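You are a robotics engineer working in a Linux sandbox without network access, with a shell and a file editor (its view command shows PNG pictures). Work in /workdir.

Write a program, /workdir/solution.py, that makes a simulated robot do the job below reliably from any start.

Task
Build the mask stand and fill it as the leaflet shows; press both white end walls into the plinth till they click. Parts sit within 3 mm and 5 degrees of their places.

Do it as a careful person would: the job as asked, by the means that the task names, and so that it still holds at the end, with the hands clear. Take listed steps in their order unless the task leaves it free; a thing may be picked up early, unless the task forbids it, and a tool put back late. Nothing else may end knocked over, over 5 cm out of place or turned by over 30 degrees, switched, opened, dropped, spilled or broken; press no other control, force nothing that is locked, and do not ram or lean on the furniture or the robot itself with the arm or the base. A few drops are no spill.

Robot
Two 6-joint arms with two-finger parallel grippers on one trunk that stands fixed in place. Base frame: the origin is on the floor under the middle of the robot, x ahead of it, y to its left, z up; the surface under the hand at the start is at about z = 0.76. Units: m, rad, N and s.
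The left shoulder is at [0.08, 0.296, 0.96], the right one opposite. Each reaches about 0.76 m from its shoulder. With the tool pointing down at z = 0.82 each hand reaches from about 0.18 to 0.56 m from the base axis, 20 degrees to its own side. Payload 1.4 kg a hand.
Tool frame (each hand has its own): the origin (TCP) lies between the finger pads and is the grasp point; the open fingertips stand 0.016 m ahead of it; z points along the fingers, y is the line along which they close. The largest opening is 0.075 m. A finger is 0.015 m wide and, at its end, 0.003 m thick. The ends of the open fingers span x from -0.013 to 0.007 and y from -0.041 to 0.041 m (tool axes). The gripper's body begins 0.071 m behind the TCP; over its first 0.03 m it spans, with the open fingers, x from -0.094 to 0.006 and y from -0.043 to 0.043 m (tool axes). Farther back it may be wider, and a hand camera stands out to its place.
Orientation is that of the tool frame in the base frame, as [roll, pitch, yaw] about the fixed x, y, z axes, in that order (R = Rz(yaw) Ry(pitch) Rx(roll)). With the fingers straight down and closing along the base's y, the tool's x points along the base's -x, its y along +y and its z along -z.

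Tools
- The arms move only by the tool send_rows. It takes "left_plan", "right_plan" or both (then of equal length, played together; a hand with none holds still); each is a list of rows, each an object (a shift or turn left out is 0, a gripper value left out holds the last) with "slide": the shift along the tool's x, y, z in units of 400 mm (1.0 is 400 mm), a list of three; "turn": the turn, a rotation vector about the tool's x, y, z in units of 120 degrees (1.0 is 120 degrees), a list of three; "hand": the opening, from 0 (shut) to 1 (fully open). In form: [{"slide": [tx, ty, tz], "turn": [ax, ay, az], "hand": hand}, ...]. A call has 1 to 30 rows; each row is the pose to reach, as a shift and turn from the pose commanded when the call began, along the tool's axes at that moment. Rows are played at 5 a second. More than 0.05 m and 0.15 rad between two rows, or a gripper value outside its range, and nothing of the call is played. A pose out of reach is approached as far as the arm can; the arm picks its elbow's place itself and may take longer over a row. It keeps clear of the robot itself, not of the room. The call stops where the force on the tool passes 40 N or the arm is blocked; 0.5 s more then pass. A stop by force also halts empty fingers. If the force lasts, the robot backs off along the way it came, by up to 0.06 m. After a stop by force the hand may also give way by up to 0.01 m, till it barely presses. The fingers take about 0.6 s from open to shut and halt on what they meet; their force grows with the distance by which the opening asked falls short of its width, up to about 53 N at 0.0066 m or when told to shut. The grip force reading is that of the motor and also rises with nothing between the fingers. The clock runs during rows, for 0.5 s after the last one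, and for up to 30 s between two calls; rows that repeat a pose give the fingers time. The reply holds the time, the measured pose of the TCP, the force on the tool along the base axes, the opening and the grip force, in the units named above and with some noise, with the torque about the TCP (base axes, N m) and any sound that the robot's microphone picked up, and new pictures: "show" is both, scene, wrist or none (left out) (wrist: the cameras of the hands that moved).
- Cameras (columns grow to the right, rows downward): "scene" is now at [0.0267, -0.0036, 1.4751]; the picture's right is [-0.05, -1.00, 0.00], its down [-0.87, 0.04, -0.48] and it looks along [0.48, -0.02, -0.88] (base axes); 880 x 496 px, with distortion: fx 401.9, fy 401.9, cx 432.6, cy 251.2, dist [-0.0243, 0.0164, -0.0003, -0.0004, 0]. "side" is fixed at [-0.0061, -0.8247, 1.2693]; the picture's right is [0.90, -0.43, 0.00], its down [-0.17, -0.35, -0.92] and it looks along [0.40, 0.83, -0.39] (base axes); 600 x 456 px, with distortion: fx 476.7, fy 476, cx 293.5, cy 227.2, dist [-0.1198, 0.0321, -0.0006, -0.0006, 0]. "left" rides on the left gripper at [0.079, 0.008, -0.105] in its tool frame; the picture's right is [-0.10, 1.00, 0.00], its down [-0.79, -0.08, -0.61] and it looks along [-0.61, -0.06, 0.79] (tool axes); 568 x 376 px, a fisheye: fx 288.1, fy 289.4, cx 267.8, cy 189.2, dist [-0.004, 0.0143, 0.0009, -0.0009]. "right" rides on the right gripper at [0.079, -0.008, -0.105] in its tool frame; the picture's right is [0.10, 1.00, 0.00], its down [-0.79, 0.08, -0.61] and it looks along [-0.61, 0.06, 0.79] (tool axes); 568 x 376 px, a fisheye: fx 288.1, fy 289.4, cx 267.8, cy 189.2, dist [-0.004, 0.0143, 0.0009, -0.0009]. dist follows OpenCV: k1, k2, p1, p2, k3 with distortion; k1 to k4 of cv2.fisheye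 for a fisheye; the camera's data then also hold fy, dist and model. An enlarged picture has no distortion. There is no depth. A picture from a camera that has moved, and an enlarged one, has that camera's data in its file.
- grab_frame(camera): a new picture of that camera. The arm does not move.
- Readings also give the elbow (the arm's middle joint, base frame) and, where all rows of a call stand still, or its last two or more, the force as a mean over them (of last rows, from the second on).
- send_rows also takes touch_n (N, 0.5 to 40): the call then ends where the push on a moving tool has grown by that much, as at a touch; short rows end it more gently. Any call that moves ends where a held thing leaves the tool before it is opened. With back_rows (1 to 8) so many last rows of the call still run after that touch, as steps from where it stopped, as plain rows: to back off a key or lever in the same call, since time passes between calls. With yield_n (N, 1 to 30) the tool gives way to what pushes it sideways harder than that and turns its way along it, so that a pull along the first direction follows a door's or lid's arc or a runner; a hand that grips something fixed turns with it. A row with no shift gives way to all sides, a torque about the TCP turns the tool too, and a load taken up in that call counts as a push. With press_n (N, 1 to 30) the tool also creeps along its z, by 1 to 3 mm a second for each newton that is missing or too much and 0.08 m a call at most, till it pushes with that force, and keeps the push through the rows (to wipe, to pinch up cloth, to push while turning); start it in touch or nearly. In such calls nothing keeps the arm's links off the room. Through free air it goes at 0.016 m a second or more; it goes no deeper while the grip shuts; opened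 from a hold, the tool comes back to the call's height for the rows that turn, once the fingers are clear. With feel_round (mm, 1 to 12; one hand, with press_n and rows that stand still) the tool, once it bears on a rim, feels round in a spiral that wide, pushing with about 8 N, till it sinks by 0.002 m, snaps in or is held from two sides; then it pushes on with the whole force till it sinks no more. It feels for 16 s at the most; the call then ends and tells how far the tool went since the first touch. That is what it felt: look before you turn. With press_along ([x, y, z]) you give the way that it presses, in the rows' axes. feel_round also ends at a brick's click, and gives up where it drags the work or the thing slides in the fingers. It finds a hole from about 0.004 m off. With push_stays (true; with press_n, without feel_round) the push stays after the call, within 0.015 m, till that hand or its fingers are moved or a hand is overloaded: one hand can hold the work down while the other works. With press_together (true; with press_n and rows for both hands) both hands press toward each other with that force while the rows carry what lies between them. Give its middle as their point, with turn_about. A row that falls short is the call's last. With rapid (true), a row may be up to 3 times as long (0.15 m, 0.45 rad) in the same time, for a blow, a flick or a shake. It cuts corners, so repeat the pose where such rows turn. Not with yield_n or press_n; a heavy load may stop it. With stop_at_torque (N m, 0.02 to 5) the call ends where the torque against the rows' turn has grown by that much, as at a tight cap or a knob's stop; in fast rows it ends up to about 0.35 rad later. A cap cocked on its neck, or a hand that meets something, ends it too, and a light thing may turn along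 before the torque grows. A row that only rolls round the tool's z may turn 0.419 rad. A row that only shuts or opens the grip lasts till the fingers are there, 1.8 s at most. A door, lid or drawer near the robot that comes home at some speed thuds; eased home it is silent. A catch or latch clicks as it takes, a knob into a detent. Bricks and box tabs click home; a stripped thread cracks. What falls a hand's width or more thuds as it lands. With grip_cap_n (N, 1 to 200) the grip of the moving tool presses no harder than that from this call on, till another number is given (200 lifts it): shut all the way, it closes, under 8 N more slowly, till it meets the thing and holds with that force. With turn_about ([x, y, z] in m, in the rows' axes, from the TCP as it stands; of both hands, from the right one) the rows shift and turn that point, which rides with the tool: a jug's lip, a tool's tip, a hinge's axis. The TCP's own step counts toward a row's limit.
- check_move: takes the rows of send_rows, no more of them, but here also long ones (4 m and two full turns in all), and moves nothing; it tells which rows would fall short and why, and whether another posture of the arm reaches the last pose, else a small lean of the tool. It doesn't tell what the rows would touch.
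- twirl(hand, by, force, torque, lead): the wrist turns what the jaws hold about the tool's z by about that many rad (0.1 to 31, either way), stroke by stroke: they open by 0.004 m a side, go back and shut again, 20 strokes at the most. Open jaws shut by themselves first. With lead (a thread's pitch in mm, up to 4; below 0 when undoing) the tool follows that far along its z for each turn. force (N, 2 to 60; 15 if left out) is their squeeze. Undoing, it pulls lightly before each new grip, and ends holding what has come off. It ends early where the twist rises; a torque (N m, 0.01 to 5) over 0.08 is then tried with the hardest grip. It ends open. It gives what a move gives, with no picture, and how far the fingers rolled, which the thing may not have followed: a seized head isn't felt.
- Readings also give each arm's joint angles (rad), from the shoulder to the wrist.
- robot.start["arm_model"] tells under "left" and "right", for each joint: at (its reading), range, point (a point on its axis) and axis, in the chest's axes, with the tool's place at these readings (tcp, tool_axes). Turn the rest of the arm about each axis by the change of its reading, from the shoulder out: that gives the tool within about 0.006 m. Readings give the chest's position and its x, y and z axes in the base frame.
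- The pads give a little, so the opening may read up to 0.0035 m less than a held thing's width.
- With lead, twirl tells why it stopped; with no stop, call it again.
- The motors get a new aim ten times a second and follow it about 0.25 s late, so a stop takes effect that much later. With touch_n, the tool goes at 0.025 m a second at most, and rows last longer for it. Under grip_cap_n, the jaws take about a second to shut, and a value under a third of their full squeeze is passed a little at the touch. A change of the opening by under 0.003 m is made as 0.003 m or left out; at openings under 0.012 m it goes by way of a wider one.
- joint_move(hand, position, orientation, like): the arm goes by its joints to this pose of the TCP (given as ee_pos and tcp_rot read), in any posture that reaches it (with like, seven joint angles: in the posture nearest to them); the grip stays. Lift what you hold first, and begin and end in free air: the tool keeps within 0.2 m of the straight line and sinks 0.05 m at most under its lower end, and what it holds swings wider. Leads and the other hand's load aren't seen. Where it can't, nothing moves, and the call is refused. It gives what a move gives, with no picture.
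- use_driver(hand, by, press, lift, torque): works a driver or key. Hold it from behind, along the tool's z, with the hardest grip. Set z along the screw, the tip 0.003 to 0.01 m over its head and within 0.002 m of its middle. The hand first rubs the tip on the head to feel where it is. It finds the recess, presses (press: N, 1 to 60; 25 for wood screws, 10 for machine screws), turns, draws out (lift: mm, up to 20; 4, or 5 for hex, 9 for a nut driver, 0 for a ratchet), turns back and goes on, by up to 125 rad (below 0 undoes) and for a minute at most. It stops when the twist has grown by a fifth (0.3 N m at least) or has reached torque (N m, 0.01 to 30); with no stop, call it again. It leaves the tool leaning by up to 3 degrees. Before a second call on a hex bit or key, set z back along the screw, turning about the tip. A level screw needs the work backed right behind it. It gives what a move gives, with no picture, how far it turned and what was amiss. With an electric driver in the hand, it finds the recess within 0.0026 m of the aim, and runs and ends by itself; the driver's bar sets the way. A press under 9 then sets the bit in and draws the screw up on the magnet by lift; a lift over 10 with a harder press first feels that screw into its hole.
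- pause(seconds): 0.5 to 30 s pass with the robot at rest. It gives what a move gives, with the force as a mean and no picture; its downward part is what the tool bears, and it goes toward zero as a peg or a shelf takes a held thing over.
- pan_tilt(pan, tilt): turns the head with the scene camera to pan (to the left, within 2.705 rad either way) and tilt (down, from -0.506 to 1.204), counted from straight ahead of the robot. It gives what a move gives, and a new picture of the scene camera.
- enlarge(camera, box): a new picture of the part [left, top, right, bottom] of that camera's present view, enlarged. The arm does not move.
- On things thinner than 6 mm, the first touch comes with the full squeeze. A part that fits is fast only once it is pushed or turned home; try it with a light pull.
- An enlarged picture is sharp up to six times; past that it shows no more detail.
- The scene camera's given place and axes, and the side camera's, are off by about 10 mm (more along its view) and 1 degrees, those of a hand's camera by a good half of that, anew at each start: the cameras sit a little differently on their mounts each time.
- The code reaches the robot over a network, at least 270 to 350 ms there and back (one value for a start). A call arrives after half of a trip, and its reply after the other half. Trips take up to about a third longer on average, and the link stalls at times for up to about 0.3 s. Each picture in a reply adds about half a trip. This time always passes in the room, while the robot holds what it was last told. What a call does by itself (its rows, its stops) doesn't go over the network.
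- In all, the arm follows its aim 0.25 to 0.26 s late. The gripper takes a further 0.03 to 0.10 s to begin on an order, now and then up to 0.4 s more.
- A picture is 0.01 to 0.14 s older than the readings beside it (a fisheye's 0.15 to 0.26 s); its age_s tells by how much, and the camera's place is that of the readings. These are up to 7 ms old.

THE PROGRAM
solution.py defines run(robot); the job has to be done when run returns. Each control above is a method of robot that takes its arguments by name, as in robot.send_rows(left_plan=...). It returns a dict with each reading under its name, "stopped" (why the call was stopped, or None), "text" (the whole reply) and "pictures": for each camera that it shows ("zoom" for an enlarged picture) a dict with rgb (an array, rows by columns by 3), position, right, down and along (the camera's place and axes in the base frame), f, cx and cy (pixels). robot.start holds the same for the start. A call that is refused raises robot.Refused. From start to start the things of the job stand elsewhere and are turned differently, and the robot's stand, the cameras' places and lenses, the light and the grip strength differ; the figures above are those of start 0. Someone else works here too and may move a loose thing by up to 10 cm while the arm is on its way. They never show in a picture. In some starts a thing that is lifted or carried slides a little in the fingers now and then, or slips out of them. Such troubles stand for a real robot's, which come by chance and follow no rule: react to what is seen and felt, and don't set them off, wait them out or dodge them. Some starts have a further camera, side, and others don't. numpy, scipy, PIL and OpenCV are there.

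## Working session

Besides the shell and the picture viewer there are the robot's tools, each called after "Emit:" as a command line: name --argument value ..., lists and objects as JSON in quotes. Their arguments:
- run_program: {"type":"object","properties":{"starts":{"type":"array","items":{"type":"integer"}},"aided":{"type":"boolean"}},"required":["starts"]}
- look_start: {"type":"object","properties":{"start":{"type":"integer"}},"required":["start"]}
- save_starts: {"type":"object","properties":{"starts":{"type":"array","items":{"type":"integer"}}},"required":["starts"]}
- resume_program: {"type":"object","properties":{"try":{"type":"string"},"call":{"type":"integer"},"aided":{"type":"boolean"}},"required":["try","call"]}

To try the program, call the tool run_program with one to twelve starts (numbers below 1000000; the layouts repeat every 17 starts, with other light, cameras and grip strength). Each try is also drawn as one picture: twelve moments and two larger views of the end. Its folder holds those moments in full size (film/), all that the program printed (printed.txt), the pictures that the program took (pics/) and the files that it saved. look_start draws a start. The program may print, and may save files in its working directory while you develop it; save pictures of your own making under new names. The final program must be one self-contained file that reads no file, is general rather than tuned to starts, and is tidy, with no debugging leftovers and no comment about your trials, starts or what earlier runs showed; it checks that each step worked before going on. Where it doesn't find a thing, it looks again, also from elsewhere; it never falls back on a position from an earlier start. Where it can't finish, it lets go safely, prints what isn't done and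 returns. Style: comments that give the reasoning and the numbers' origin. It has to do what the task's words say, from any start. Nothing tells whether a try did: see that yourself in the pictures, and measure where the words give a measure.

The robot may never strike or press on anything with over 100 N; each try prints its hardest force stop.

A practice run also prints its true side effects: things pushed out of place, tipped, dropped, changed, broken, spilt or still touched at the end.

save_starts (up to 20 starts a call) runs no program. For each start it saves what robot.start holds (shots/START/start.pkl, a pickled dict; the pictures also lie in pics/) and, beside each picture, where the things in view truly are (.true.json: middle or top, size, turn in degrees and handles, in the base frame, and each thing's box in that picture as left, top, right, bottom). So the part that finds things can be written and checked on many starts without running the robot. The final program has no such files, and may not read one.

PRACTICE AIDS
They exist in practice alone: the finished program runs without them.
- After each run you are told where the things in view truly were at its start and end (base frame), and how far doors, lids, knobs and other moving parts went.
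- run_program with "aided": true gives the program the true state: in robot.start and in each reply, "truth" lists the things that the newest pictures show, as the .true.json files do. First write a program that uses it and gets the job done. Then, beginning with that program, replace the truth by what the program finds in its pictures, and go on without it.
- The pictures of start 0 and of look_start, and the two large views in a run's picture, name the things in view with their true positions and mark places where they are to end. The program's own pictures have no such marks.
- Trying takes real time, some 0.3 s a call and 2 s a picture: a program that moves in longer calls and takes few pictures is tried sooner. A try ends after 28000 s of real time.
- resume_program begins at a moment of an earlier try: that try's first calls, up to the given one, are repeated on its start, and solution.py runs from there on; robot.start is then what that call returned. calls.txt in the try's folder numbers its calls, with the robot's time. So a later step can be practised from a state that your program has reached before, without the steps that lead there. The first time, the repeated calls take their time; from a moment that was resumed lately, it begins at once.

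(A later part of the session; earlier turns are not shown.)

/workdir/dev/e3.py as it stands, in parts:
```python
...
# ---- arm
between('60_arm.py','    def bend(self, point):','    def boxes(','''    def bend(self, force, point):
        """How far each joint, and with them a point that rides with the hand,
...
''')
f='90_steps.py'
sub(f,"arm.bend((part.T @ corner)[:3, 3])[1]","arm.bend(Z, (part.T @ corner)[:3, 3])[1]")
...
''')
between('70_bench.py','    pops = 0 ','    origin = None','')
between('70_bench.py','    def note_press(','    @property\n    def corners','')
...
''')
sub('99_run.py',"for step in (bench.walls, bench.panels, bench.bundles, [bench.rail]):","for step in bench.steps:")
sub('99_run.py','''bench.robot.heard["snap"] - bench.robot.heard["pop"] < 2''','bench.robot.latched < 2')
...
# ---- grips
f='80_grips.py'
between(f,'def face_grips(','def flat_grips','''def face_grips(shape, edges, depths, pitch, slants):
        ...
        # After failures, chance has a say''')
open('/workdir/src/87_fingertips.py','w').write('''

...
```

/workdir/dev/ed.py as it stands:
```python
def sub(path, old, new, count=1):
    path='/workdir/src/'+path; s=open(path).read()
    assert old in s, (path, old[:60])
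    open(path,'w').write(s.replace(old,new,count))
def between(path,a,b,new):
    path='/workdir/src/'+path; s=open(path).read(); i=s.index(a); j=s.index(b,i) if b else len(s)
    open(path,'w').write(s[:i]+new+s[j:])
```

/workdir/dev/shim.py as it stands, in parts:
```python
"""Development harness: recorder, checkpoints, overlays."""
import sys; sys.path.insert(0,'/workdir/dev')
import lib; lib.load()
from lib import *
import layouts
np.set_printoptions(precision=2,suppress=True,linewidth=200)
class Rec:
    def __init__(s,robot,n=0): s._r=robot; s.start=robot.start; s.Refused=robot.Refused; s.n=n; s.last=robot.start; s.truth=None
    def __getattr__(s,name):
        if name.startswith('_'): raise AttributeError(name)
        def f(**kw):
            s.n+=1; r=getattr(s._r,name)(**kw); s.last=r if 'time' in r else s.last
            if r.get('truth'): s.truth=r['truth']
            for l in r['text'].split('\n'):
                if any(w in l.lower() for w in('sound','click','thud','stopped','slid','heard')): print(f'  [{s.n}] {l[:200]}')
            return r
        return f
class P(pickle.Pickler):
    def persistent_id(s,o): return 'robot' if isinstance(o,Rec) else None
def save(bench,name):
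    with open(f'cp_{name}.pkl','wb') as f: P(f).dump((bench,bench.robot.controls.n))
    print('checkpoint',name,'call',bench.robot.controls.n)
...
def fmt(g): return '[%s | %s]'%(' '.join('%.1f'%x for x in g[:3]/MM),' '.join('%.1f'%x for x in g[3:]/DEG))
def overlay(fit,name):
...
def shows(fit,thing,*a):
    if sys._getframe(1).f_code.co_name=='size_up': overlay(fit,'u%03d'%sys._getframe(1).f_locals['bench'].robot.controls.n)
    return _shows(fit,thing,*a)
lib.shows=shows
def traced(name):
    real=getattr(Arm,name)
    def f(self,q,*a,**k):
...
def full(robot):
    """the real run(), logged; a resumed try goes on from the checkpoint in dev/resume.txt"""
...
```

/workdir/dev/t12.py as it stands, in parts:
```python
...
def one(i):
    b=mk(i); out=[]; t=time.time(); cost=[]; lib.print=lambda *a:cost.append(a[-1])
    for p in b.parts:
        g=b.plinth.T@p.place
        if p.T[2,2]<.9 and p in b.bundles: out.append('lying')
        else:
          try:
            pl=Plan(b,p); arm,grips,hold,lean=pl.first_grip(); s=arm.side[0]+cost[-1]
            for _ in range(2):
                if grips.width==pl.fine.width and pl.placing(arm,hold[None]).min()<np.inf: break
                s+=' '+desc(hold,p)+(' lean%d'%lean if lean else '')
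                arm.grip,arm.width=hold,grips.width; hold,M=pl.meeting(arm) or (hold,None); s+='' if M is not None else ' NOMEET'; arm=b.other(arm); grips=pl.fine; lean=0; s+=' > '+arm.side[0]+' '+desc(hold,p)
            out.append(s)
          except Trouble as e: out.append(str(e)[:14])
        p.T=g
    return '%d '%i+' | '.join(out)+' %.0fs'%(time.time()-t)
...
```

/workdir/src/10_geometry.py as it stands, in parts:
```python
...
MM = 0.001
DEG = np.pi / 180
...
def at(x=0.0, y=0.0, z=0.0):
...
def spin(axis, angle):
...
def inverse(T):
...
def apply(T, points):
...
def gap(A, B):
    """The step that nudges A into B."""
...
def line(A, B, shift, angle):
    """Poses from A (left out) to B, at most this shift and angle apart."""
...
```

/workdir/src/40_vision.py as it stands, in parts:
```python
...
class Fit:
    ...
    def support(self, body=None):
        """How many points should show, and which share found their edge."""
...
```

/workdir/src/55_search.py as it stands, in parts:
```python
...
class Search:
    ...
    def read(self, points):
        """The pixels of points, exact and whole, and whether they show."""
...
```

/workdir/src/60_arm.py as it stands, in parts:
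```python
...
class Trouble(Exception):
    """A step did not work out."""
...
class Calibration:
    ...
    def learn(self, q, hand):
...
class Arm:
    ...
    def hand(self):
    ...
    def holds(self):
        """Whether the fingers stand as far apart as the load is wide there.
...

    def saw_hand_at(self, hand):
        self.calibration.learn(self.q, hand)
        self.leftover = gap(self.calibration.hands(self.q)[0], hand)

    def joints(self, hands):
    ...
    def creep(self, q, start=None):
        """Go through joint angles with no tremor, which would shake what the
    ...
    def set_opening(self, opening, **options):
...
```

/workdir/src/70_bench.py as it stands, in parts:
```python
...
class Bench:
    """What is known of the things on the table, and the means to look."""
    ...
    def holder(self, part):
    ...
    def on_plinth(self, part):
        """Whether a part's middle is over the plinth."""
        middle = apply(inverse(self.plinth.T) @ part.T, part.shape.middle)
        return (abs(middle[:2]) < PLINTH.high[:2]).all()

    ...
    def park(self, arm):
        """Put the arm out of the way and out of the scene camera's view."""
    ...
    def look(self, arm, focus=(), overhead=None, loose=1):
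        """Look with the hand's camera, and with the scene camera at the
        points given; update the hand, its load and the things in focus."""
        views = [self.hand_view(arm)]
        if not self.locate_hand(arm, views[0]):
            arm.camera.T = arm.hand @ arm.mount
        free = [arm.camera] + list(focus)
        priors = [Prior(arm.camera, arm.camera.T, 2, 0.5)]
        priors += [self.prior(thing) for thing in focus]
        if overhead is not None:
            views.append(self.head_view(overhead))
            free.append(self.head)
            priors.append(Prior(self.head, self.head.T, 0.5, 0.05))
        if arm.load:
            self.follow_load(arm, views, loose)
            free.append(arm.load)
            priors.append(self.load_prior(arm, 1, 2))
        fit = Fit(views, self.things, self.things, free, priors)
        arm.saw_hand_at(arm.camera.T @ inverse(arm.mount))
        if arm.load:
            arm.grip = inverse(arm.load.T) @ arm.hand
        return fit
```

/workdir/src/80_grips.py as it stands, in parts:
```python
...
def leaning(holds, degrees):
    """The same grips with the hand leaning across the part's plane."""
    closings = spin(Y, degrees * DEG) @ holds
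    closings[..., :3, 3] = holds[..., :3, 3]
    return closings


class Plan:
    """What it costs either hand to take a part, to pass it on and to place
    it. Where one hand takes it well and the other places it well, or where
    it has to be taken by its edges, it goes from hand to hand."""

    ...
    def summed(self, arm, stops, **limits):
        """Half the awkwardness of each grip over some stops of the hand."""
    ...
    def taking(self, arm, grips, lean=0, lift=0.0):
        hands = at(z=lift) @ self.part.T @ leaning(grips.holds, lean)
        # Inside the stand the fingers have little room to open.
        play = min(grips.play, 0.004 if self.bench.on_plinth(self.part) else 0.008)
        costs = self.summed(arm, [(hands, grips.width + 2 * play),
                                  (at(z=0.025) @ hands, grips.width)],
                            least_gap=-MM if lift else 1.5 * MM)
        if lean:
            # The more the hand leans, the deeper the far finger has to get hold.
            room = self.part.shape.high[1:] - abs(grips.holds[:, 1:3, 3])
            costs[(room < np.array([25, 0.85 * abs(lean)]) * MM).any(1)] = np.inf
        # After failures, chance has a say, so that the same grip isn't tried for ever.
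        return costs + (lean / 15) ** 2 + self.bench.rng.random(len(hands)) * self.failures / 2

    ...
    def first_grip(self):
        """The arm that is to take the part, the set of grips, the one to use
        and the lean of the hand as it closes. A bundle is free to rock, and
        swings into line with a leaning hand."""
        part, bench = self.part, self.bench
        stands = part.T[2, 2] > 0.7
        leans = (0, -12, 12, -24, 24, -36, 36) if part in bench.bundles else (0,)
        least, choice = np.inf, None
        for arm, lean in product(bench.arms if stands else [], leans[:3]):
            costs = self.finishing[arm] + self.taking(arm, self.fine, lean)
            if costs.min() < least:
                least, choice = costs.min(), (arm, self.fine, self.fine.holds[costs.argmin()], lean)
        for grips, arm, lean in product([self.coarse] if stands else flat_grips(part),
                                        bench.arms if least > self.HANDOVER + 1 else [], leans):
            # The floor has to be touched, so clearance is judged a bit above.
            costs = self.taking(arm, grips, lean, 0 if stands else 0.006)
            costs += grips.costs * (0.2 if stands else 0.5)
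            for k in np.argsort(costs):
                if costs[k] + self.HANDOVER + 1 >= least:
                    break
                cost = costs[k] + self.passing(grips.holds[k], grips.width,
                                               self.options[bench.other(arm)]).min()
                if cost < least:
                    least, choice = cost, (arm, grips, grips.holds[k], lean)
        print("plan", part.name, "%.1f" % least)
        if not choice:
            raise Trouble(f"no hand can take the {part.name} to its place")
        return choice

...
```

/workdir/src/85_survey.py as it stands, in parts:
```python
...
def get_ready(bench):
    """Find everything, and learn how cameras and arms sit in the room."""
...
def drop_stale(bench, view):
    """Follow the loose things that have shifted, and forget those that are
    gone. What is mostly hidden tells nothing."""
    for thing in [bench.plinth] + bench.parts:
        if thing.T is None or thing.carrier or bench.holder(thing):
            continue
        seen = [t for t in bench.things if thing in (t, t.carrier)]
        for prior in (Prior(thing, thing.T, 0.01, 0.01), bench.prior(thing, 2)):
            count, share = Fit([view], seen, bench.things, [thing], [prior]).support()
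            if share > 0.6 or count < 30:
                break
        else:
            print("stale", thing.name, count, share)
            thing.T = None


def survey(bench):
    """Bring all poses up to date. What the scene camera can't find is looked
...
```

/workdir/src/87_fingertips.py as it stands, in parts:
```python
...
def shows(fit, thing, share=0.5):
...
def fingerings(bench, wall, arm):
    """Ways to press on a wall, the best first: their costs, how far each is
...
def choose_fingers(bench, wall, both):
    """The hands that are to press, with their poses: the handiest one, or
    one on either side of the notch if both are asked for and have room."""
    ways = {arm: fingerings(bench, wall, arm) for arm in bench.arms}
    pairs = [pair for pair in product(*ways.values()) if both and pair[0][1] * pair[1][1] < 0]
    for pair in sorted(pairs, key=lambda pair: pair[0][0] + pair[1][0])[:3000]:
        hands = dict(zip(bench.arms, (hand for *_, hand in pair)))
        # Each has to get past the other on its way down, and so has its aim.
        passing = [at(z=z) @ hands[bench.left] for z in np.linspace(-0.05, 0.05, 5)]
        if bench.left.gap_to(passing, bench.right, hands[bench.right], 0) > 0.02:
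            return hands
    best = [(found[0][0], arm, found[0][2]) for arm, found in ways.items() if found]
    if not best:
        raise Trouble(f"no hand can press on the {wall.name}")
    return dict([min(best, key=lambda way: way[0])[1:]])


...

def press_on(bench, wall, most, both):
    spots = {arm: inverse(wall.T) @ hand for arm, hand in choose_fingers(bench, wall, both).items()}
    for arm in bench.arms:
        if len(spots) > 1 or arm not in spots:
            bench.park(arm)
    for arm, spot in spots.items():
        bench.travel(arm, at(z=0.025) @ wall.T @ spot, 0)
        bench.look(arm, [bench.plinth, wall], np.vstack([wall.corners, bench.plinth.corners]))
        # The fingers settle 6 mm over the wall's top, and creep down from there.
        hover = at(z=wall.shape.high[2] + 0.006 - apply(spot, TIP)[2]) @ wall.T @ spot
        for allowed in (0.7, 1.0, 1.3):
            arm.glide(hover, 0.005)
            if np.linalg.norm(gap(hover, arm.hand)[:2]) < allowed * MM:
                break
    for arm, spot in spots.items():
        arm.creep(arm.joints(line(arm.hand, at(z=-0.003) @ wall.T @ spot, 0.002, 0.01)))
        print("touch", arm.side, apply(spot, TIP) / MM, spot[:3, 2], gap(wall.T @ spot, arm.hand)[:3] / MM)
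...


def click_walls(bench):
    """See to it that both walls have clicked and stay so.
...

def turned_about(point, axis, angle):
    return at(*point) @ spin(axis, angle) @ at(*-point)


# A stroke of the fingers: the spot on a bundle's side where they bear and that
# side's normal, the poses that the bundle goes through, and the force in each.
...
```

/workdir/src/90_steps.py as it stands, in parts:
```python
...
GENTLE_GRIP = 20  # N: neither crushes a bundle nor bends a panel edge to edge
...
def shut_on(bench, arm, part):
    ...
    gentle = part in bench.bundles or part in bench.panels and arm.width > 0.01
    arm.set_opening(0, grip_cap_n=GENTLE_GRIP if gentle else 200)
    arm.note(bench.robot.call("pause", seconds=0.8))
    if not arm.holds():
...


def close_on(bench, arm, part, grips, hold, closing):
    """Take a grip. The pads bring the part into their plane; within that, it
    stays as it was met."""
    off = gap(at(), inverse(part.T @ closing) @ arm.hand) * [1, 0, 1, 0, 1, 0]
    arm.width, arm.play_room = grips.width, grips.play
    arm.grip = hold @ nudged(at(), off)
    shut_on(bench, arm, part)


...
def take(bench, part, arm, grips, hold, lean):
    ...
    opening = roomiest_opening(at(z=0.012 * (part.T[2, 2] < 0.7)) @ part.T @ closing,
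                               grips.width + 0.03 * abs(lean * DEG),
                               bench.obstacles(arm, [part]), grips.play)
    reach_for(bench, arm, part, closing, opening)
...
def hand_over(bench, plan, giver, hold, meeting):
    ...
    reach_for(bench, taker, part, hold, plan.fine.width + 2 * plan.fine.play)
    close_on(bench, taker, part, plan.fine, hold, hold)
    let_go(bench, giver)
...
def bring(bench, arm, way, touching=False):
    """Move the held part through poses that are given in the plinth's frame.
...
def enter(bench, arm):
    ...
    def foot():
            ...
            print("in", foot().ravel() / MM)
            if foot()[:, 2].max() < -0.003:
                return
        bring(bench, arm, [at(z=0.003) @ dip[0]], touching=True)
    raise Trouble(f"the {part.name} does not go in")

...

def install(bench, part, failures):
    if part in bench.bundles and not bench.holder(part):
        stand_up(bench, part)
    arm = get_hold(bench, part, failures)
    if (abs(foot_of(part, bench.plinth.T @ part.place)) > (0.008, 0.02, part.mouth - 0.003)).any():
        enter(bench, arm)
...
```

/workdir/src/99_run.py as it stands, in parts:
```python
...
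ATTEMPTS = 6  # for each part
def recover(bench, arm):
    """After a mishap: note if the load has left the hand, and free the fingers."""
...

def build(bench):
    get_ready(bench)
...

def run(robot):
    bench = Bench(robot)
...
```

```bash
cd /workdir/dev; python3 - <<'E'
from ed import *
sub('80_grips.py','''    closings[..., :3, 3] = holds[..., :3, 3]
    return closings
''','''    closings[..., :3, 3] = holds[..., :3, 3]
    return closings


def tipped(part, degrees):
    """The pose of a standing part once it is tipped onto an edge of its foot."""
    return part.T @ turned_about(np.sign(degrees) * part.shape.high[0] * X, Y, degrees * DEG)
''')
sub('87_fingertips.py','''def turned_about(point, axis, angle):
    return at(*point) @ spin(axis, angle) @ at(*-point)


''','')
sub('80_grips.py','''        costs = self.summed(arm, [(hands, grips.width + 2 * play),
                                  (at(z=0.025) @ hands, grips.width)],
                            least_gap=-MM if lift else 1.5 * MM)
''','''        lifted = at(z=lift + 0.025) @ tipped(self.part, lean) @ grips.holds
        costs = self.summed(arm, [(hands, grips.width + 2 * play), (lifted, grips.width)],
                            least_gap=-MM if lift else 1.5 * MM)
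''')
sub('80_grips.py','''        and the lean of the hand as it closes. A bundle is free to rock, and
        swings into line with a leaning hand."""''','''        and the lean of the hand as it comes. A bundle is free to rock, so a
        hand that has to lean to reach it can tip it into line."""''')
sub('90_steps.py','''def close_on(bench, arm, part, grips, hold, closing):
    """Take a grip. The pads bring the part into their plane; within that, it
    stays as it was met."""
    off = gap(at(), inverse(part.T @ closing) @ arm.hand) * [1, 0, 1, 0, 1, 0]
''','''def draw_into_line(arm, part, hold, lean):
    """Tip a bundle into line with a leaning hand, 4 degrees at a time, and
    narrow the fingers as it comes. Shut at once, they would squirt it out."""
    angles = np.linspace(0, lean, abs(lean) // 4 + 1)
    for angle, T in [(angle, tipped(part, angle)) for angle in angles]:
        with suppress(Trouble):  # the robot may take its rocking for a loss
            arm.creep(arm.joints([T @ leaning(hold, lean - angle)]))
            arm.set_opening(span(part, lean - angle) + 6 * MM)
        part.T = T


def span(part, lean):
    """The opening that a leaning hand needs for a part, at a grip of middling depth."""
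    return part.shape.size[0] + 0.045 * abs(lean * DEG)


def close_on(bench, arm, part, grips, hold):
    """Take a grip. The pads bring the part into their plane; within that, it
    stays as it was met."""
    off = gap(at(), inverse(part.T @ hold) @ arm.hand) * [1, 0, 1, 0, 1, 0]
''')
sub('90_steps.py','''                               grips.width + 0.03 * abs(lean * DEG),
''','''                               span(part, lean) if lean else grips.width,
''')
sub('90_steps.py','''    close_on(bench, arm, part, grips, hold, closing)
''','''    if lean:
        draw_into_line(arm, part, hold, lean)
    close_on(bench, arm, part, grips, hold)
''')
sub('90_steps.py','close_on(bench, taker, part, plan.fine, hold, hold)','close_on(bench, taker, part, plan.fine, hold)')
sub('90_steps.py','''    arm.set_opening(0, grip_cap_n=GENTLE_GRIP if gentle else 200)
    arm.note''','''    for _ in range(2):
        with suppress(Trouble):  # a part that rocks may halt them
            arm.set_opening(0, grip_cap_n=GENTLE_GRIP if gentle else 200)
            break
    arm.note''')
E
cat ../src/10_geometry.py | sed -n 1,106p
```

```text
import re
from collections import Counter, namedtuple
from contextlib import suppress
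from functools import cached_property
from itertools import pairwise, product

import cv2
import numpy as np
from scipy.sparse.csgraph import shortest_path
from scipy.spatial.transform import Rotation

# ------------------------------------------------------------------ poses
# A pose is a 4 x 4 matrix. Lengths are in metres; MM and DEG make small
# figures readable.

MM = 0.001
DEG = np.pi / 180
X, Y, Z = np.eye(3)


def turn(vector):
    """The rotation matrix of a rotation vector."""
    return cv2.Rodrigues(np.array(vector, float))[0]


def turn_vector(R):
    return Rotation.from_matrix(R[:3, :3]).as_rotvec()


def pose(R=np.eye(3), p=(0, 0, 0)):
    T = np.eye(4)
    T[:3, :3], T[:3, 3] = R[:3, :3], p
    return T


def at(x=0.0, y=0.0, z=0.0):
    return pose(p=(x, y, z))


def spin(axis, angle):
    return pose(turn(np.asarray(axis) * angle))


def inverse(T):
    return pose(T[:3, :3].T, -T[:3, :3].T @ T[:3, 3])


def apply(T, points):
    return np.asarray(points) @ T[:3, :3].T + T[:3, 3]


def unit(v):
    return v / (np.linalg.norm(v, axis=-1, keepdims=True) + 1e-12)


def shifted(T, by):
    return pose(T, T[:3, 3] + by)


def nudged(T, step):
    """T shifted by step[:3] and turned about its own origin by step[3:]."""
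    return pose(turn(step[3:]) @ T[:3, :3], T[:3, 3] + step[:3])


def gap(A, B):
    """The step that nudges A into B."""
    return np.r_[B[:3, 3] - A[:3, 3], turn_vector(B[:3, :3] @ A[:3, :3].T)]


def apart(A, B):
    """Distance and angle between two poses."""
    step = gap(A, B)
    return np.linalg.norm(step[:3]), np.linalg.norm(step[3:])


def line(A, B, shift, angle):
    """Poses from A (left out) to B, at most this shift and angle apart."""
    far, turned = apart(A, B)
    count = max(1, int(np.ceil(max(far / shift, turned / angle) - 1e-9)))
    step = gap(A, B)
    return [nudged(A, step * k / count) for k in range(1, count + 1)]


def heading(v):
    return np.arctan2(v[1], v[0])


def wrapped(angle):
    return (angle + np.pi) % (2 * np.pi) - np.pi


def angle_about(axis, a, b):
    """The signed angle from a to b (rows of vectors) about an axis."""
    return np.arctan2(np.sum(np.cross(a, b) * axis, -1), np.sum(a * b, -1))


def rotated(v, axis, angle):
    """Rodrigues' formula for rows of vectors, axes and angles."""
    c, s = np.cos(angle)[..., None], np.sin(angle)[..., None]
    along = np.sum(axis * v, -1, keepdims=True) * axis
    return along + (v - along) * c + np.cross(axis, v) * s


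# Fingers straight down, closing along y, the hand's camera toward the robot.
DOWN = pose(np.diag([-1.0, 1.0, -1.0]))
HALF_TURN = spin(Z, np.pi)
```

```bash
cd /workdir/dev; python3 - <<'E'
from ed import *
sub('10_geometry.py','''def inverse(T):''','''def turned_about(point, axis, angle):
    return at(*point) @ spin(axis, angle) @ at(*-point)


def inverse(T):''')
sub('90_steps.py','''            if foot()[:, 2].max() < -0.003:
                return
        bring(bench, arm, [at(z=0.003) @ dip[0]], touching=True)
''','''            # A panel that is further off than half its groove's width has missed it.
            if foot()[:, 2].max() < -0.003 and (part not in bench.panels
                                                or abs(foot()[:, 0]).max() < 2.6 * MM):
                return
        bring(bench, arm, [at(z=0.003) @ dip[0]], touching=True)
        if not end and bench.robot.latched < 2:
            raise Trouble(f"the {part.name} has sprung a wall's catch")
''')
sub('87_fingertips.py','''    ways = {arm: fingerings(bench, wall, arm) for arm in bench.arms}
''','''    ways = {arm: [] if arm.load else fingerings(bench, wall, arm) for arm in bench.arms}
''')
sub('60_arm.py','''    def saw_hand_at(self, hand):
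        self.calibration.learn(self.q, hand)
''','''    def saw_hand_at(self, hand, surely):
        if surely:
            self.calibration.learn(self.q, hand)
''')
sub('70_bench.py','''arm.saw_hand_at(arm.camera.T @ inverse(arm.mount))''','''arm.saw_hand_at(arm.camera.T @ inverse(arm.mount), fit.support()[1] > 0.5)''')
sub('85_survey.py','''            count, share = Fit([view], seen, bench.things, [thing], [prior]).support()
            if share > 0.6 or count < 30:
                break
''','''            fit = Fit([view], seen, bench.things, [thing], [prior])
            count, share = fit.support()
            if share > 0.6 or count < 30 or shows(fit, thing, 0.6):
                break
''')
between('99_run.py','def build(bench)','def run(robot)','''def attempt(bench, action, *arguments):
    """Try an action. If it goes wrong, make both arms safe and tell why."""
    try:
        action(bench, *arguments)
    except Trouble as trouble:
        print("trouble", trouble)
        for arm in bench.arms:
            with suppress(Trouble):
                recover(bench, arm)
        return trouble
    return None


def build(bench):
    get_ready(bench)
    # Lying bundles are stood up first, while there are no walls yet to knock.
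    for part in bench.bundles:
        attempt(bench, stand_up, part)
    for step in bench.steps:
        failures = Counter()

        def urgency(part):
            """Within a step the order is free. A difficult part waits its
            turn, unless it is in a hand or left in the others' way."""
            return not bench.holder(part), failures[part] - 3 * bench.on_plinth(part)

        while todo := [part for part in step if not part.carrier]:
            part = min(todo, key=urgency)
            if trouble := attempt(bench, install, part, failures[part]):
                failures[part] += 1
                if step is not bench.walls:
                    attempt(bench, click_walls)
                if failures[part] == ATTEMPTS:
                    raise trouble
        click_walls(bench)


''')
sub('90_steps.py','''def install(bench, part, failures):
''','''def install(bench, part, failures):
    survey(bench)
    if part.T is None or bench.plinth.T is None:
        raise Trouble(f"the {part.name} or the plinth is not to be seen")
''')
sub('70_bench.py','''        """Whether a part's middle is over the plinth."""
''','''        """Whether a part's middle is known to be over the plinth."""
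        if self.plinth.T is None or part.T is None:
            return False
''')
sub('70_bench.py','''        return (abs(middle[:2]) < PLINTH.high[:2]).all()''','''        return bool((abs(middle[:2]) < PLINTH.high[:2]).all())''')
sub('87_fingertips.py','''def press_on(bench, wall, most, both):
''','''def press_on(bench, wall, most, both):
    if wall.T is None:
        raise Trouble("the plinth is not to be seen")
''')
s=open('shim.py').read()
s=s.replace('''    if sys._getframe(1).f_code.co_name=='size_up': overlay(fit,'u%03d'%sys._getframe(1).f_locals['bench'].robot.controls.n)
''','''    if sys._getframe(1).f_code.co_name=='size_up':
        rec=sys._getframe(1).f_locals['bench'].robot.controls; overlay(fit,'u%03d'%rec.n)
        for t in rec.truth or []:
            if t['name'].startswith(thing.name.split()[0]) and 'bundle' in t['name']: print('truth',t['tilt'],t['centre'],'mine %.1f'%np.degrees(np.arccos(thing.T[2,2])),apply(thing.T,thing.shape.middle)/MM)
''')
open('shim.py','w').write(s)
open('far.py','w').write('''import sys; sys.path.insert(0,'/workdir/dev')
import shim; from shim import *
def run(robot):
    """stand up, then take each bundle that needs a lean and put it down again"""
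    real=lib.get_ready
    def gr(b):
        real(b)
        for p in b.bundles:
            attempt(b,stand_up,p)
        for p in b.bundles:
            survey(b)
            if p.T is None or p.T[2,2]<.7: print('# lies',p.name); continue
            c=Plan(b,p).first_grip(); print('#',p.name,p.T[:3,3],c[0].side,c[2][:3,3]/MM,'lean',c[3])
            if c[3]:
                if not attempt(b,take,p,*c):
                    print('# took',fmt(gap(c[2],c[0].grip))); b.park(c[0]); c[0].set_opening(.06); c[0].load=None; p.T=None; b.parts.remove(p); break
        raise Trouble('x')
    lib.get_ready=gr; lib.print=lambda *a:None if str(a[0]).startswith('Not done') else print(*a)
    full(robot)
''')
s=open('far.py').read().replace("b.park(c[0]); c[0].set_opening(.06); c[0].load=None; p.T=None; b.parts.remove(p); break","c[0].load=None; lib.Bench.park_both=lambda s:None; break")
open('far.py','w').write(s)
E
cp far.py ../solution.py; python3 t45.py 11 15 4 6 9
```

```text
11 [0.58 0.22] l 7.5 y0 d12 sl20 lean0 | [0.64 0.17] l 9.3 y60 d22 sl-20 lean-24
15 [0.67 0.13] l 8.5 y0 d22 sl-60 lean-24 | [0.65 0.41] l 9.0 y-60 d35 sl40 lean-24
 4 [0.57 0.27] l 6.8 y0 d35 sl0 lean0 | [0.65 0.17] r 6.7 y60 d22 sl-60 lean12
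 6 [0.53 0.17] l 2.0 y0 d4 sl20 lean0 | [0.59 0.21] l 6.8 y0 d22 sl-60 lean-12
 9 [ 0.6  -0.12] r 5.7 y30 d12 sl-40 lean12 | [0.61 0.09] r 3.7 y15 d4 sl-60 lean0
```

Emit:
run_program --starts '[79,96,83,100,117,89,97,90]' --aided true

```text
start 79: the program ran to its end; ended at 113 s after 35 calls; force stops 0; side effects: ms small is still touched; picture: runs/043_start79/film.png
truly, at the start (base frame, m): green panel middle [0.4, 0.168, 0.794], turned -90.0 degrees; orange panel middle [0.455, 0.168, 0.8], turned -90.0 degrees; blue panel middle [0.51, 0.168, 0.806], turned -90.0 degrees; yellow mask bundle middle [0.576, 0.219, 0.813], turned 97.0 degrees; blue mask bundle middle [0.637, 0.165, 0.817], turned -90.0 degrees; header rail middle [0.697, -0.184, 0.773], turned 106.0 degrees; grooved end wall middle [0.455, -0.26, 0.836], turned -90.0 degrees; grooved end wall middle [0.455, -0.345, 0.836], turned -90.0 degrees; travel wipe sachet middle [0.453, 0.488, 0.815], turned -78.0 degrees; wet wipe pack middle [0.434, 0.438, 0.785], turned -40.0 degrees; travel wipe sachet middle [0.383, 0.616, 0.766], turned -126.0 degrees; travel wipe sachet middle [0.403, 0.647, 0.778], turned -114.0 degrees; wet wipe pack middle [0.514, 0.509, 0.785], turned -37.0 degrees; wet wipe pack middle [0.602, 0.459, 0.836], turned -7.0 degrees; wet wipe pack middle [0.564, 0.606, 0.785], turned -33.0 degrees; wet wipe pack middle [0.597, 0.598, 0.834], turned -165.0 degrees
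truly, at the end (base frame, m): green panel middle [0.4, 0.167, 0.794], turned -90.0 degrees; orange panel middle [0.455, 0.167, 0.8], turned -90.0 degrees; blue panel middle [0.51, 0.167, 0.806], turned -90.0 degrees; yellow mask bundle middle [0.564, 0.216, 0.844], turned 96.0 degrees; blue mask bundle middle [0.637, 0.165, 0.817], turned -90.0 degrees; header rail middle [0.697, -0.184, 0.773], turned 106.0 degrees; grooved end wall middle [0.455, -0.26, 0.836], turned -90.0 degrees; grooved end wall middle [0.455, -0.345, 0.836], turned -90.0 degrees; wet wipe pack middle [0.602, 0.459, 0.836], turned -7.0 degrees; wet wipe pack middle [0.708, 0.412, 0.785], turned -4.0 degrees; grey parts board middle [0.515, -0.07, 0.773], turned -90.0 degrees; wet wipe pack middle [0.434, 0.438, 0.785], turned -40.0 degrees; mask stand plinth middle [0.475, -0.08, 0.782], turned -90.0 degrees; travel wipe sachet middle [0.453, 0.488, 0.815], turned -78.0 degrees; wet wipe pack middle [0.514, 0.509, 0.785], turned -37.0 degrees; wet wipe pack middle [0.692, 0.515, 0.876], turned -88.0 degrees
# yellow bundle [0.58 0.21 0.77] left [  0. -30.  63.] lean -12
# took [2.6 1.5 -2.9 | 0.1 1.3 0.4]
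Not finished: x.
# end t=112 real=192 calls=35

start 96: the program ran to its end; ended at 117 s after 36 calls; force stops 0; side effects: ms small is still touched; picture: runs/043_start96/film.png
truly, at the start (base frame, m): green panel middle [0.4, 0.167, 0.794], turned -90.0 degrees; orange panel middle [0.455, 0.167, 0.8], turned -90.0 degrees; blue panel middle [0.51, 0.167, 0.806], turned -90.0 degrees; yellow mask bundle middle [0.576, 0.219, 0.813], turned 97.0 degrees; blue mask bundle middle [0.637, 0.165, 0.817], turned -90.0 degrees; header rail middle [0.697, -0.185, 0.773], turned 106.0 degrees; grooved end wall middle [0.455, -0.26, 0.836], turned -90.0 degrees; grooved end wall middle [0.455, -0.345, 0.836], turned -90.0 degrees; wet wipe pack middle [0.434, 0.438, 0.785], turned -40.0 degrees; mask stand plinth middle [0.475, -0.08, 0.782], turned -90.0 degrees; travel wipe sachet middle [0.453, 0.488, 0.815], turned -78.0 degrees; grey parts board middle [0.515, -0.07, 0.773], turned -90.0 degrees
truly, at the end (base frame, m): green panel middle [0.4, 0.167, 0.794], turned -90.0 degrees; orange panel middle [0.455, 0.167, 0.8], turned -90.0 degrees; blue panel middle [0.51, 0.167, 0.806], turned -90.0 degrees; yellow mask bundle middle [0.569, 0.217, 0.842], turned 96.0 degrees; blue mask bundle middle [0.637, 0.165, 0.817], turned -90.0 degrees; header rail middle [0.697, -0.185, 0.773], turned 106.0 degrees; grooved end wall middle [0.455, -0.26, 0.836], turned -90.0 degrees; grooved end wall middle [0.455, -0.345, 0.836], turned -90.0 degrees; grey parts board middle [0.515, -0.07, 0.773], turned -90.0 degrees; wet wipe pack middle [0.708, 0.412, 0.785], turned -4.0 degrees; wet wipe pack middle [0.602, 0.459, 0.836], turned -7.0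 degrees; mask stand plinth middle [0.475, -0.08, 0.782], turned -90.0 degrees; wet wipe pack middle [0.434, 0.438, 0.785], turned -40.0 degrees; travel wipe sachet middle [0.453, 0.488, 0.815], turned -78.0 degrees; wet wipe pack middle [0.514, 0.509, 0.785], turned -37.0 degrees; wet wipe pack middle [0.692, 0.515, 0.876], turned -88.0 degrees
# yellow bundle [0.58 0.22 0.77] left [  0. -30.  63.] lean -12
# took [0.8 -0.6 -2.5 | 0.9 -1.0 1.5]
Not finished: x.
# end t=116 real=192 calls=36

start 83: the program ran to its end; ended at 265 s after 78 calls; force stops 1, the hardest at 40 N; side effects: none; picture: runs/043_start83/film.png
truly, at the start (base frame, m): green panel middle [0.4, 0.317, 0.794], turned -90.0 degrees; orange panel middle [0.455, 0.317, 0.8], turned -90.0 degrees; blue panel middle [0.51, 0.317, 0.806], turned -90.0 degrees; yellow mask bundle middle [0.708, 0.13, 0.789], turned -90.0 degrees; blue mask bundle middle [0.654, 0.405, 0.817], turned -85.0 degrees; header rail middle [0.535, -0.258, 0.793], turned -14.0 degrees; grooved end wall middle [0.455, -0.11, 0.836], turned -90.0 degrees; grooved end wall middle [0.455, -0.195, 0.836], turned -90.0 degrees; mask stand plinth middle [0.475, 0.07, 0.782], turned -90.0 degrees; wet wipe pack middle [0.434, 0.588, 0.785], turned -40.0 degrees; grey parts board middle [0.515, 0.08, 0.773], turned -90.0 degrees; kitchen scale tare button middle [0.654, -0.455, 0.779], slid to -0.0 (shut 0.0, open 0.002); travel wipe sachet middle [0.453, 0.638, 0.815], turned -78.0 degrees; packing card middle [0.6, -0.61, 0.76], turned -86.0 degrees
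truly, at the end (base frame, m): green panel middle [0.4, 0.317, 0.794], turned -90.0 degrees; orange panel middle [0.455, 0.317, 0.8], turned -90.0 degrees; blue panel middle [0.51, 0.317, 0.806], turned -90.0 degrees; yellow mask bundle middle [0.717, 0.129, 0.776], turned -90.0 degrees; blue mask bundle middle [0.649, 0.404, 0.817], turned -84.0 degrees; header rail middle [0.535, -0.258, 0.793], turned -14.0 degrees; grooved end wall middle [0.455, -0.11, 0.836], turned -90.0 degrees; grooved end wall middle [0.455, -0.195, 0.836], turned -90.0 degrees; wet wipe pack middle [0.434, 0.588, 0.785], turned -40.0 degrees; travel wipe sachet middle [0.453, 0.638, 0.815], turned -78.0 degrees; wet wipe pack middle [0.514, 0.659, 0.785], turned -37.0 degrees; travel wipe sachet middle [0.383, 0.766, 0.766], turned -126.0 degrees; wet wipe pack middle [0.602, 0.609, 0.836], turned -7.0 degrees; travel wipe sachet middle [0.403, 0.797, 0.778], turned -114.0 degrees; packing card middle [0.6, -0.61, 0.76], turned -86.0 degrees; kitchen scale tare button middle [0.654, -0.455, 0.779], slid to -0.0 (shut 0.0, open 0.002)
truly, parts that move: kitchen scale tare button slides from 0 (shut) to 2 (open) mm: -0 at the start, -0 to -0 on the way, -0 at the end
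# lies yellow bundle
# blue bundle [0.65 0.39 0.77] left [  0. -30.  70.] lean -24
Not finished: x.
# end t=265 real=328 calls=78

start 100: the program ran to its end; ended at 191 s after 60 calls; force stops 0; side effects: ms small is still touched; picture: runs/043_start100/film.png
truly, at the start (base frame, m): green panel middle [0.4, 0.317, 0.794], turned -90.0 degrees; orange panel middle [0.455, 0.317, 0.8], turned -90.0 degrees; blue panel middle [0.51, 0.317, 0.806], turned -90.0 degrees; yellow mask bundle middle [0.708, 0.13, 0.789], turned -90.0 degrees; blue mask bundle middle [0.654, 0.405, 0.817], turned -85.0 degrees; header rail middle [0.535, -0.258, 0.793], turned -14.0 degrees; grooved end wall middle [0.455, -0.11, 0.836], turned -90.0 degrees; grooved end wall middle [0.455, -0.195, 0.836], turned -90.0 degrees; mask stand plinth middle [0.475, 0.07, 0.782], turned -90.0 degrees; grey parts board middle [0.515, 0.08, 0.773], turned -90.0 degrees; kitchen scale tare button middle [0.654, -0.455, 0.779], slid to -0.0 (shut 0.0, open 0.002); wet wipe pack middle [0.434, 0.588, 0.785], turned -40.0 degrees; packing card middle [0.6, -0.61, 0.76], turned -86.0 degrees
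truly, at the end (base frame, m): green panel middle [0.4, 0.317, 0.794], turned -90.0 degrees; orange panel middle [0.455, 0.317, 0.8], turned -90.0 degrees; blue panel middle [0.51, 0.317, 0.806], turned -90.0 degrees; yellow mask bundle middle [0.641, 0.133, 0.837], turned -90.0 degrees; blue mask bundle middle [0.654, 0.405, 0.817], turned -85.0 degrees; header rail middle [0.535, -0.258, 0.793], turned -14.0 degrees; grooved end wall middle [0.455, -0.11, 0.836], turned -90.0 degrees; grooved end wall middle [0.455, -0.195, 0.836], turned -90.0 degrees; grey parts board middle [0.515, 0.08, 0.773], turned -90.0 degrees; mask stand plinth middle [0.475, 0.07, 0.782], turned -90.0 degrees; mask stand leaflet middle [0.84, 0.039, 0.893], turned -91.0 degrees; wet wipe pack middle [0.708, 0.562, 0.785], turned -4.0 degrees; wet wipe pack middle [0.602, 0.609, 0.836], turned -7.0 degrees
truly, parts that move: kitchen scale tare button slides from 0 (shut) to 2 (open) mm: -0 at the start, -0 to -0 on the way, -0 at the end
# yellow bundle [0.68 0.14 0.77] left [ 0. 30. 63.] lean -24
# took [0.4 3.2 -7.3 | -0.8 1.0 -0.5]
Not finished: x.
# end t=190 real=286 calls=60

start 117: the program ran to its end; ended at 227 s after 70 calls; force stops 1, the hardest at 40 N; side effects: ms large is still touched; picture: runs/043_start117/film.png
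truly, at the start (base frame, m): green panel middle [0.4, 0.317, 0.794], turned -90.0 degrees; orange panel middle [0.455, 0.317, 0.8], turned -90.0 degrees; blue panel middle [0.51, 0.317, 0.806], turned -90.0 degrees; yellow mask bundle middle [0.708, 0.13, 0.789], turned -90.0 degrees; blue mask bundle middle [0.654, 0.405, 0.817], turned -85.0 degrees; header rail middle [0.535, -0.258, 0.793], turned -14.0 degrees; grooved end wall middle [0.455, -0.11, 0.836], turned -90.0 degrees; grooved end wall middle [0.455, -0.195, 0.836], turned -90.0 degrees; mask stand plinth middle [0.475, 0.07, 0.782], turned -90.0 degrees; wet wipe pack middle [0.434, 0.588, 0.785], turned -40.0 degrees; grey parts board middle [0.515, 0.08, 0.773], turned -90.0 degrees; kitchen scale tare button middle [0.654, -0.455, 0.779], slid to -0.0 (shut 0.0, open 0.002); travel wipe sachet middle [0.453, 0.638, 0.815], turned -78.0 degrees; packing card middle [0.6, -0.61, 0.76], turned -86.0 degrees
truly, at the end (base frame, m): green panel middle [0.399, 0.317, 0.794], turned -90.0 degrees; orange panel middle [0.454, 0.317, 0.8], turned -90.0 degrees; blue panel middle [0.509, 0.317, 0.806], turned -90.0 degrees; yellow mask bundle middle [0.713, 0.132, 0.776], turned -89.0 degrees; blue mask bundle middle [0.626, 0.404, 0.845], turned -85.0 degrees; header rail middle [0.535, -0.258, 0.793], turned -14.0 degrees; grooved end wall middle [0.455, -0.11, 0.836], turned -90.0 degrees; grooved end wall middle [0.455, -0.195, 0.836], turned -90.0 degrees; wet wipe pack middle [0.708, 0.562, 0.785], turned -4.0 degrees; wet wipe pack middle [0.602, 0.609, 0.836], turned -7.0 degrees; wet wipe pack middle [0.434, 0.588, 0.785], turned -40.0 degrees; wet wipe pack middle [0.692, 0.664, 0.876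], turned -87.0 degrees; wet wipe pack middle [0.514, 0.659, 0.785], turned -37.0 degrees; travel wipe sachet middle [0.453, 0.638, 0.815], turned -78.0 degrees; grey parts board middle [0.514, 0.08, 0.773], turned -90.0 degrees; mask stand plinth middle [0.474, 0.07, 0.782], turned -90.0 degrees
truly, parts that move: kitchen scale tare button slides from 0 (shut) to 2 (open) mm: -0 at the start, -0 to -0 on the way, -0 at the end
# lies yellow bundle
# blue bundle [0.67 0.4  0.77] left [  0. -30.  70.] lean -24
# took [0.0 -3.7 -3.8 | 0.2 2.9 0.2]
Not finished: x.
# end t=226 real=314 calls=70

start 89: the program ran to its end; ended at 118 s after 35 calls; force stops 0; side effects: ms small is still touched; picture: runs/043_start89/film.png
truly, at the start (base frame, m): green panel middle [0.4, 0.267, 0.794], turned -90.0 degrees; orange panel middle [0.455, 0.267, 0.8], turned -90.0 degrees; blue panel middle [0.51, 0.267, 0.806], turned -90.0 degrees; yellow mask bundle middle [0.573, 0.265, 0.813], turned -90.0 degrees; blue mask bundle middle [0.653, 0.167, 0.817], turned 68.0 degrees; header rail middle [0.361, -0.144, 0.793], turned 91.0 degrees; grooved end wall middle [0.455, -0.16, 0.836], turned -90.0 degrees; grooved end wall middle [0.455, -0.245, 0.836], turned -90.0 degrees; mask stand plinth middle [0.475, 0.02, 0.782], turned -90.0 degrees; grey parts board middle [0.515, 0.03, 0.773], turned -90.0 degrees; wet wipe pack middle [0.434, 0.538, 0.785], turned -40.0 degrees; travel wipe sachet middle [0.453, 0.588, 0.815], turned -78.0 degrees; kitchen scale tare button middle [0.654, -0.505, 0.779], slid to -0.0 (shut 0.0, open 0.002)
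truly, at the end (base frame, m): green panel middle [0.4, 0.267, 0.794], turned -90.0 degrees; orange panel middle [0.455, 0.267, 0.8], turned -90.0 degrees; blue panel middle [0.51, 0.267, 0.806], turned -90.0 degrees; yellow mask bundle middle [0.559, 0.265, 0.841], turned -90.0 degrees; blue mask bundle middle [0.653, 0.167, 0.817], turned 68.0 degrees; header rail middle [0.361, -0.144, 0.793], turned 91.0 degrees; grooved end wall middle [0.455, -0.16, 0.836], turned -90.0 degrees; grooved end wall middle [0.455, -0.245, 0.836], turned -90.0 degrees; grey parts board middle [0.515, 0.03, 0.773], turned -90.0 degrees; mask stand plinth middle [0.475, 0.02, 0.782], turned -90.0 degrees; wet wipe pack middle [0.708, 0.512, 0.785], turned -4.0 degrees; wet wipe pack middle [0.602, 0.559, 0.836], turned -7.0 degrees; wet wipe pack middle [0.434, 0.538, 0.785], turned -40.0 degrees; travel wipe sachet middle [0.453, 0.588, 0.815], turned -78.0 degrees; wet wipe pack middle [0.514, 0.609, 0.785], turned -37.0 degrees; mask stand leaflet middle [0.859, 0.039, 0.893], turned -91.0 degrees
truly, parts that move: kitchen scale tare button slides from 0 (shut) to 2 (open) mm: -0 at the start, -0 to -0 on the way, -0 at the end
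# yellow bundle [0.57 0.26 0.77] left [ 0.  0. 63.] lean -12
# took [0.1 -1.1 -2.7 | -0.9 1.4 -0.3]
Not finished: x.
# end t=117 real=205 calls=35

start 97: the program ran to its end; ended at 241 s after 72 calls; force stops 0; side effects: ms small is still touched; picture: runs/043_start97/film.png
truly, at the start (base frame, m): green panel middle [0.3, 0.217, 0.794], turned -90.0 degrees; orange panel middle [0.355, 0.217, 0.8], turned -90.0 degrees; blue panel middle [0.41, 0.217, 0.806], turned -90.0 degrees; yellow mask bundle middle [0.612, 0.021, 0.784], turned -91.0 degrees; blue mask bundle middle [0.499, 0.218, 0.817], turned -111.0 degrees; header rail middle [0.607, -0.221, 0.766], turned 85.0 degrees; grooved end wall middle [0.355, -0.21, 0.836], turned -90.0 degrees; grooved end wall middle [0.355, -0.295, 0.836], turned -90.0 degrees; wet wipe pack middle [0.334, 0.488, 0.785], turned -40.0 degrees; travel wipe sachet middle [0.353, 0.538, 0.815], turned -78.0 degrees; mask stand plinth middle [0.375, -0.03, 0.782], turned -90.0 degrees; wet wipe pack middle [0.502, 0.509, 0.836], turned -7.0 degrees; grey parts board middle [0.415, -0.02, 0.773], turned -90.0 degrees; kitchen scale tare button middle [0.554, -0.555, 0.779], slid to -0.0 (shut 0.0, open 0.002); wet wipe pack middle [0.414, 0.559, 0.785], turned -37.0 degrees; wet wipe pack middle [0.608, 0.462, 0.785], turned -4.0 degrees
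truly, at the end (base frame, m): green panel middle [0.299, 0.217, 0.794], turned -90.0 degrees; orange panel middle [0.354, 0.217, 0.8], turned -90.0 degrees; blue panel middle [0.409, 0.217, 0.806], turned -90.0 degrees; yellow mask bundle middle [0.553, 0.019, 0.843], turned -90.0 degrees; blue mask bundle middle [0.498, 0.218, 0.817], turned -111.0 degrees; header rail middle [0.607, -0.221, 0.766], turned 85.0 degrees; grooved end wall middle [0.355, -0.21, 0.836], turned -90.0 degrees; grooved end wall middle [0.355, -0.295, 0.836], turned -90.0 degrees; grey parts board middle [0.414, -0.02, 0.773], turned -90.0 degrees; mask stand plinth middle [0.374, -0.03, 0.782], turned -90.0 degrees; mask stand leaflet middle [0.765, -0.012, 0.893], turned -93.0 degrees; kitchen scale tare button middle [0.554, -0.555, 0.779], slid to -0.0 (shut 0.0, open 0.002); packing card middle [0.5, -0.71, 0.76], turned -86.0 degrees; wet wipe pack middle [0.608, 0.462, 0.785], turned -4.0 degrees
truly, parts that move: kitchen scale tare button slides from 0 (shut) to 2 (open) mm: -0 at the start, -0 to -0 on the way, -0 at the end
# yellow bundle [0.57 0.02 0.77] left [ 0. 15. 63.] lean -12
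# took [-0.2 3.7 -4.4 | -0.0 0.2 0.3]
Not finished: x.
# end t=239 real=317 calls=72

start 90: the program ran to its end; ended at 242 s after 66 calls; force stops 0; side effects: none; picture: runs/043_start90/film.png
truly, at the start (base frame, m): green panel middle [0.3, 0.217, 0.794], turned -90.0 degrees; orange panel middle [0.355, 0.217, 0.8], turned -90.0 degrees; blue panel middle [0.41, 0.217, 0.806], turned -90.0 degrees; yellow mask bundle middle [0.473, 0.215, 0.813], turned -90.0 degrees; blue mask bundle middle [0.62, 0.171, 0.782], turned -102.0 degrees; header rail middle [0.52, -0.23, 0.793], turned -90.0 degrees; grooved end wall middle [0.355, -0.21, 0.836], turned -90.0 degrees; grooved end wall middle [0.355, -0.295, 0.836], turned -90.0 degrees; mask stand plinth middle [0.375, -0.03, 0.782], turned -90.0 degrees; grey parts board middle [0.415, -0.02, 0.773], turned -90.0 degrees; wet wipe pack middle [0.334, 0.488, 0.785], turned -40.0 degrees; travel wipe sachet middle [0.353, 0.538, 0.815], turned -78.0 degrees; wet wipe pack middle [0.502, 0.509, 0.836], turned -7.0 degrees; wet wipe pack middle [0.414, 0.559, 0.785], turned -37.0 degrees; wet wipe pack middle [0.608, 0.462, 0.785], turned -4.0 degrees; wet wipe pack middle [0.592, 0.565, 0.876], turned -88.0 degrees
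truly, at the end (base frame, m): green panel middle [0.299, 0.217, 0.794], turned -90.0 degrees; orange panel middle [0.354, 0.217, 0.8], turned -90.0 degrees; blue panel middle [0.409, 0.217, 0.806], turned -90.0 degrees; yellow mask bundle middle [0.472, 0.215, 0.813], turned -90.0 degrees; blue mask bundle middle [0.565, 0.24, 0.817], turned -90.0 degrees; header rail middle [0.52, -0.23, 0.793], turned -90.0 degrees; grooved end wall middle [0.355, -0.21, 0.836], turned -90.0 degrees; grooved end wall middle [0.355, -0.295, 0.836], turned -90.0 degrees; travel wipe sachet middle [0.353, 0.538, 0.815], turned -78.0 degrees; wet wipe pack middle [0.334, 0.488, 0.785], turned -40.0 degrees; wet wipe pack middle [0.414, 0.559, 0.785], turned -37.0 degrees; wet wipe pack middle [0.502, 0.509, 0.836], turned -7.0 degrees; travel wipe sachet middle [0.283, 0.666, 0.766], turned -126.0 degrees; travel wipe sachet middle [0.303, 0.697, 0.778], turned -114.0 degrees; wet wipe pack middle [0.497, 0.648, 0.834], turned -165.0 degrees; wet wipe pack middle [0.464, 0.656, 0.785], turned -33.0 degrees
truly, parts that move: kitchen scale tare button slides from 0 (shut) to 2 (open) mm: -0 at the start, -0 to -0 on the way, -0 at the end
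# yellow bundle [0.47 0.2  0.77] left [ 0.  0. 63.] lean 0
# blue bundle [0.57 0.22 0.77] left [  0. -15.  70.] lean 0
Not finished: x.
# end t=234 real=302 calls=66
```

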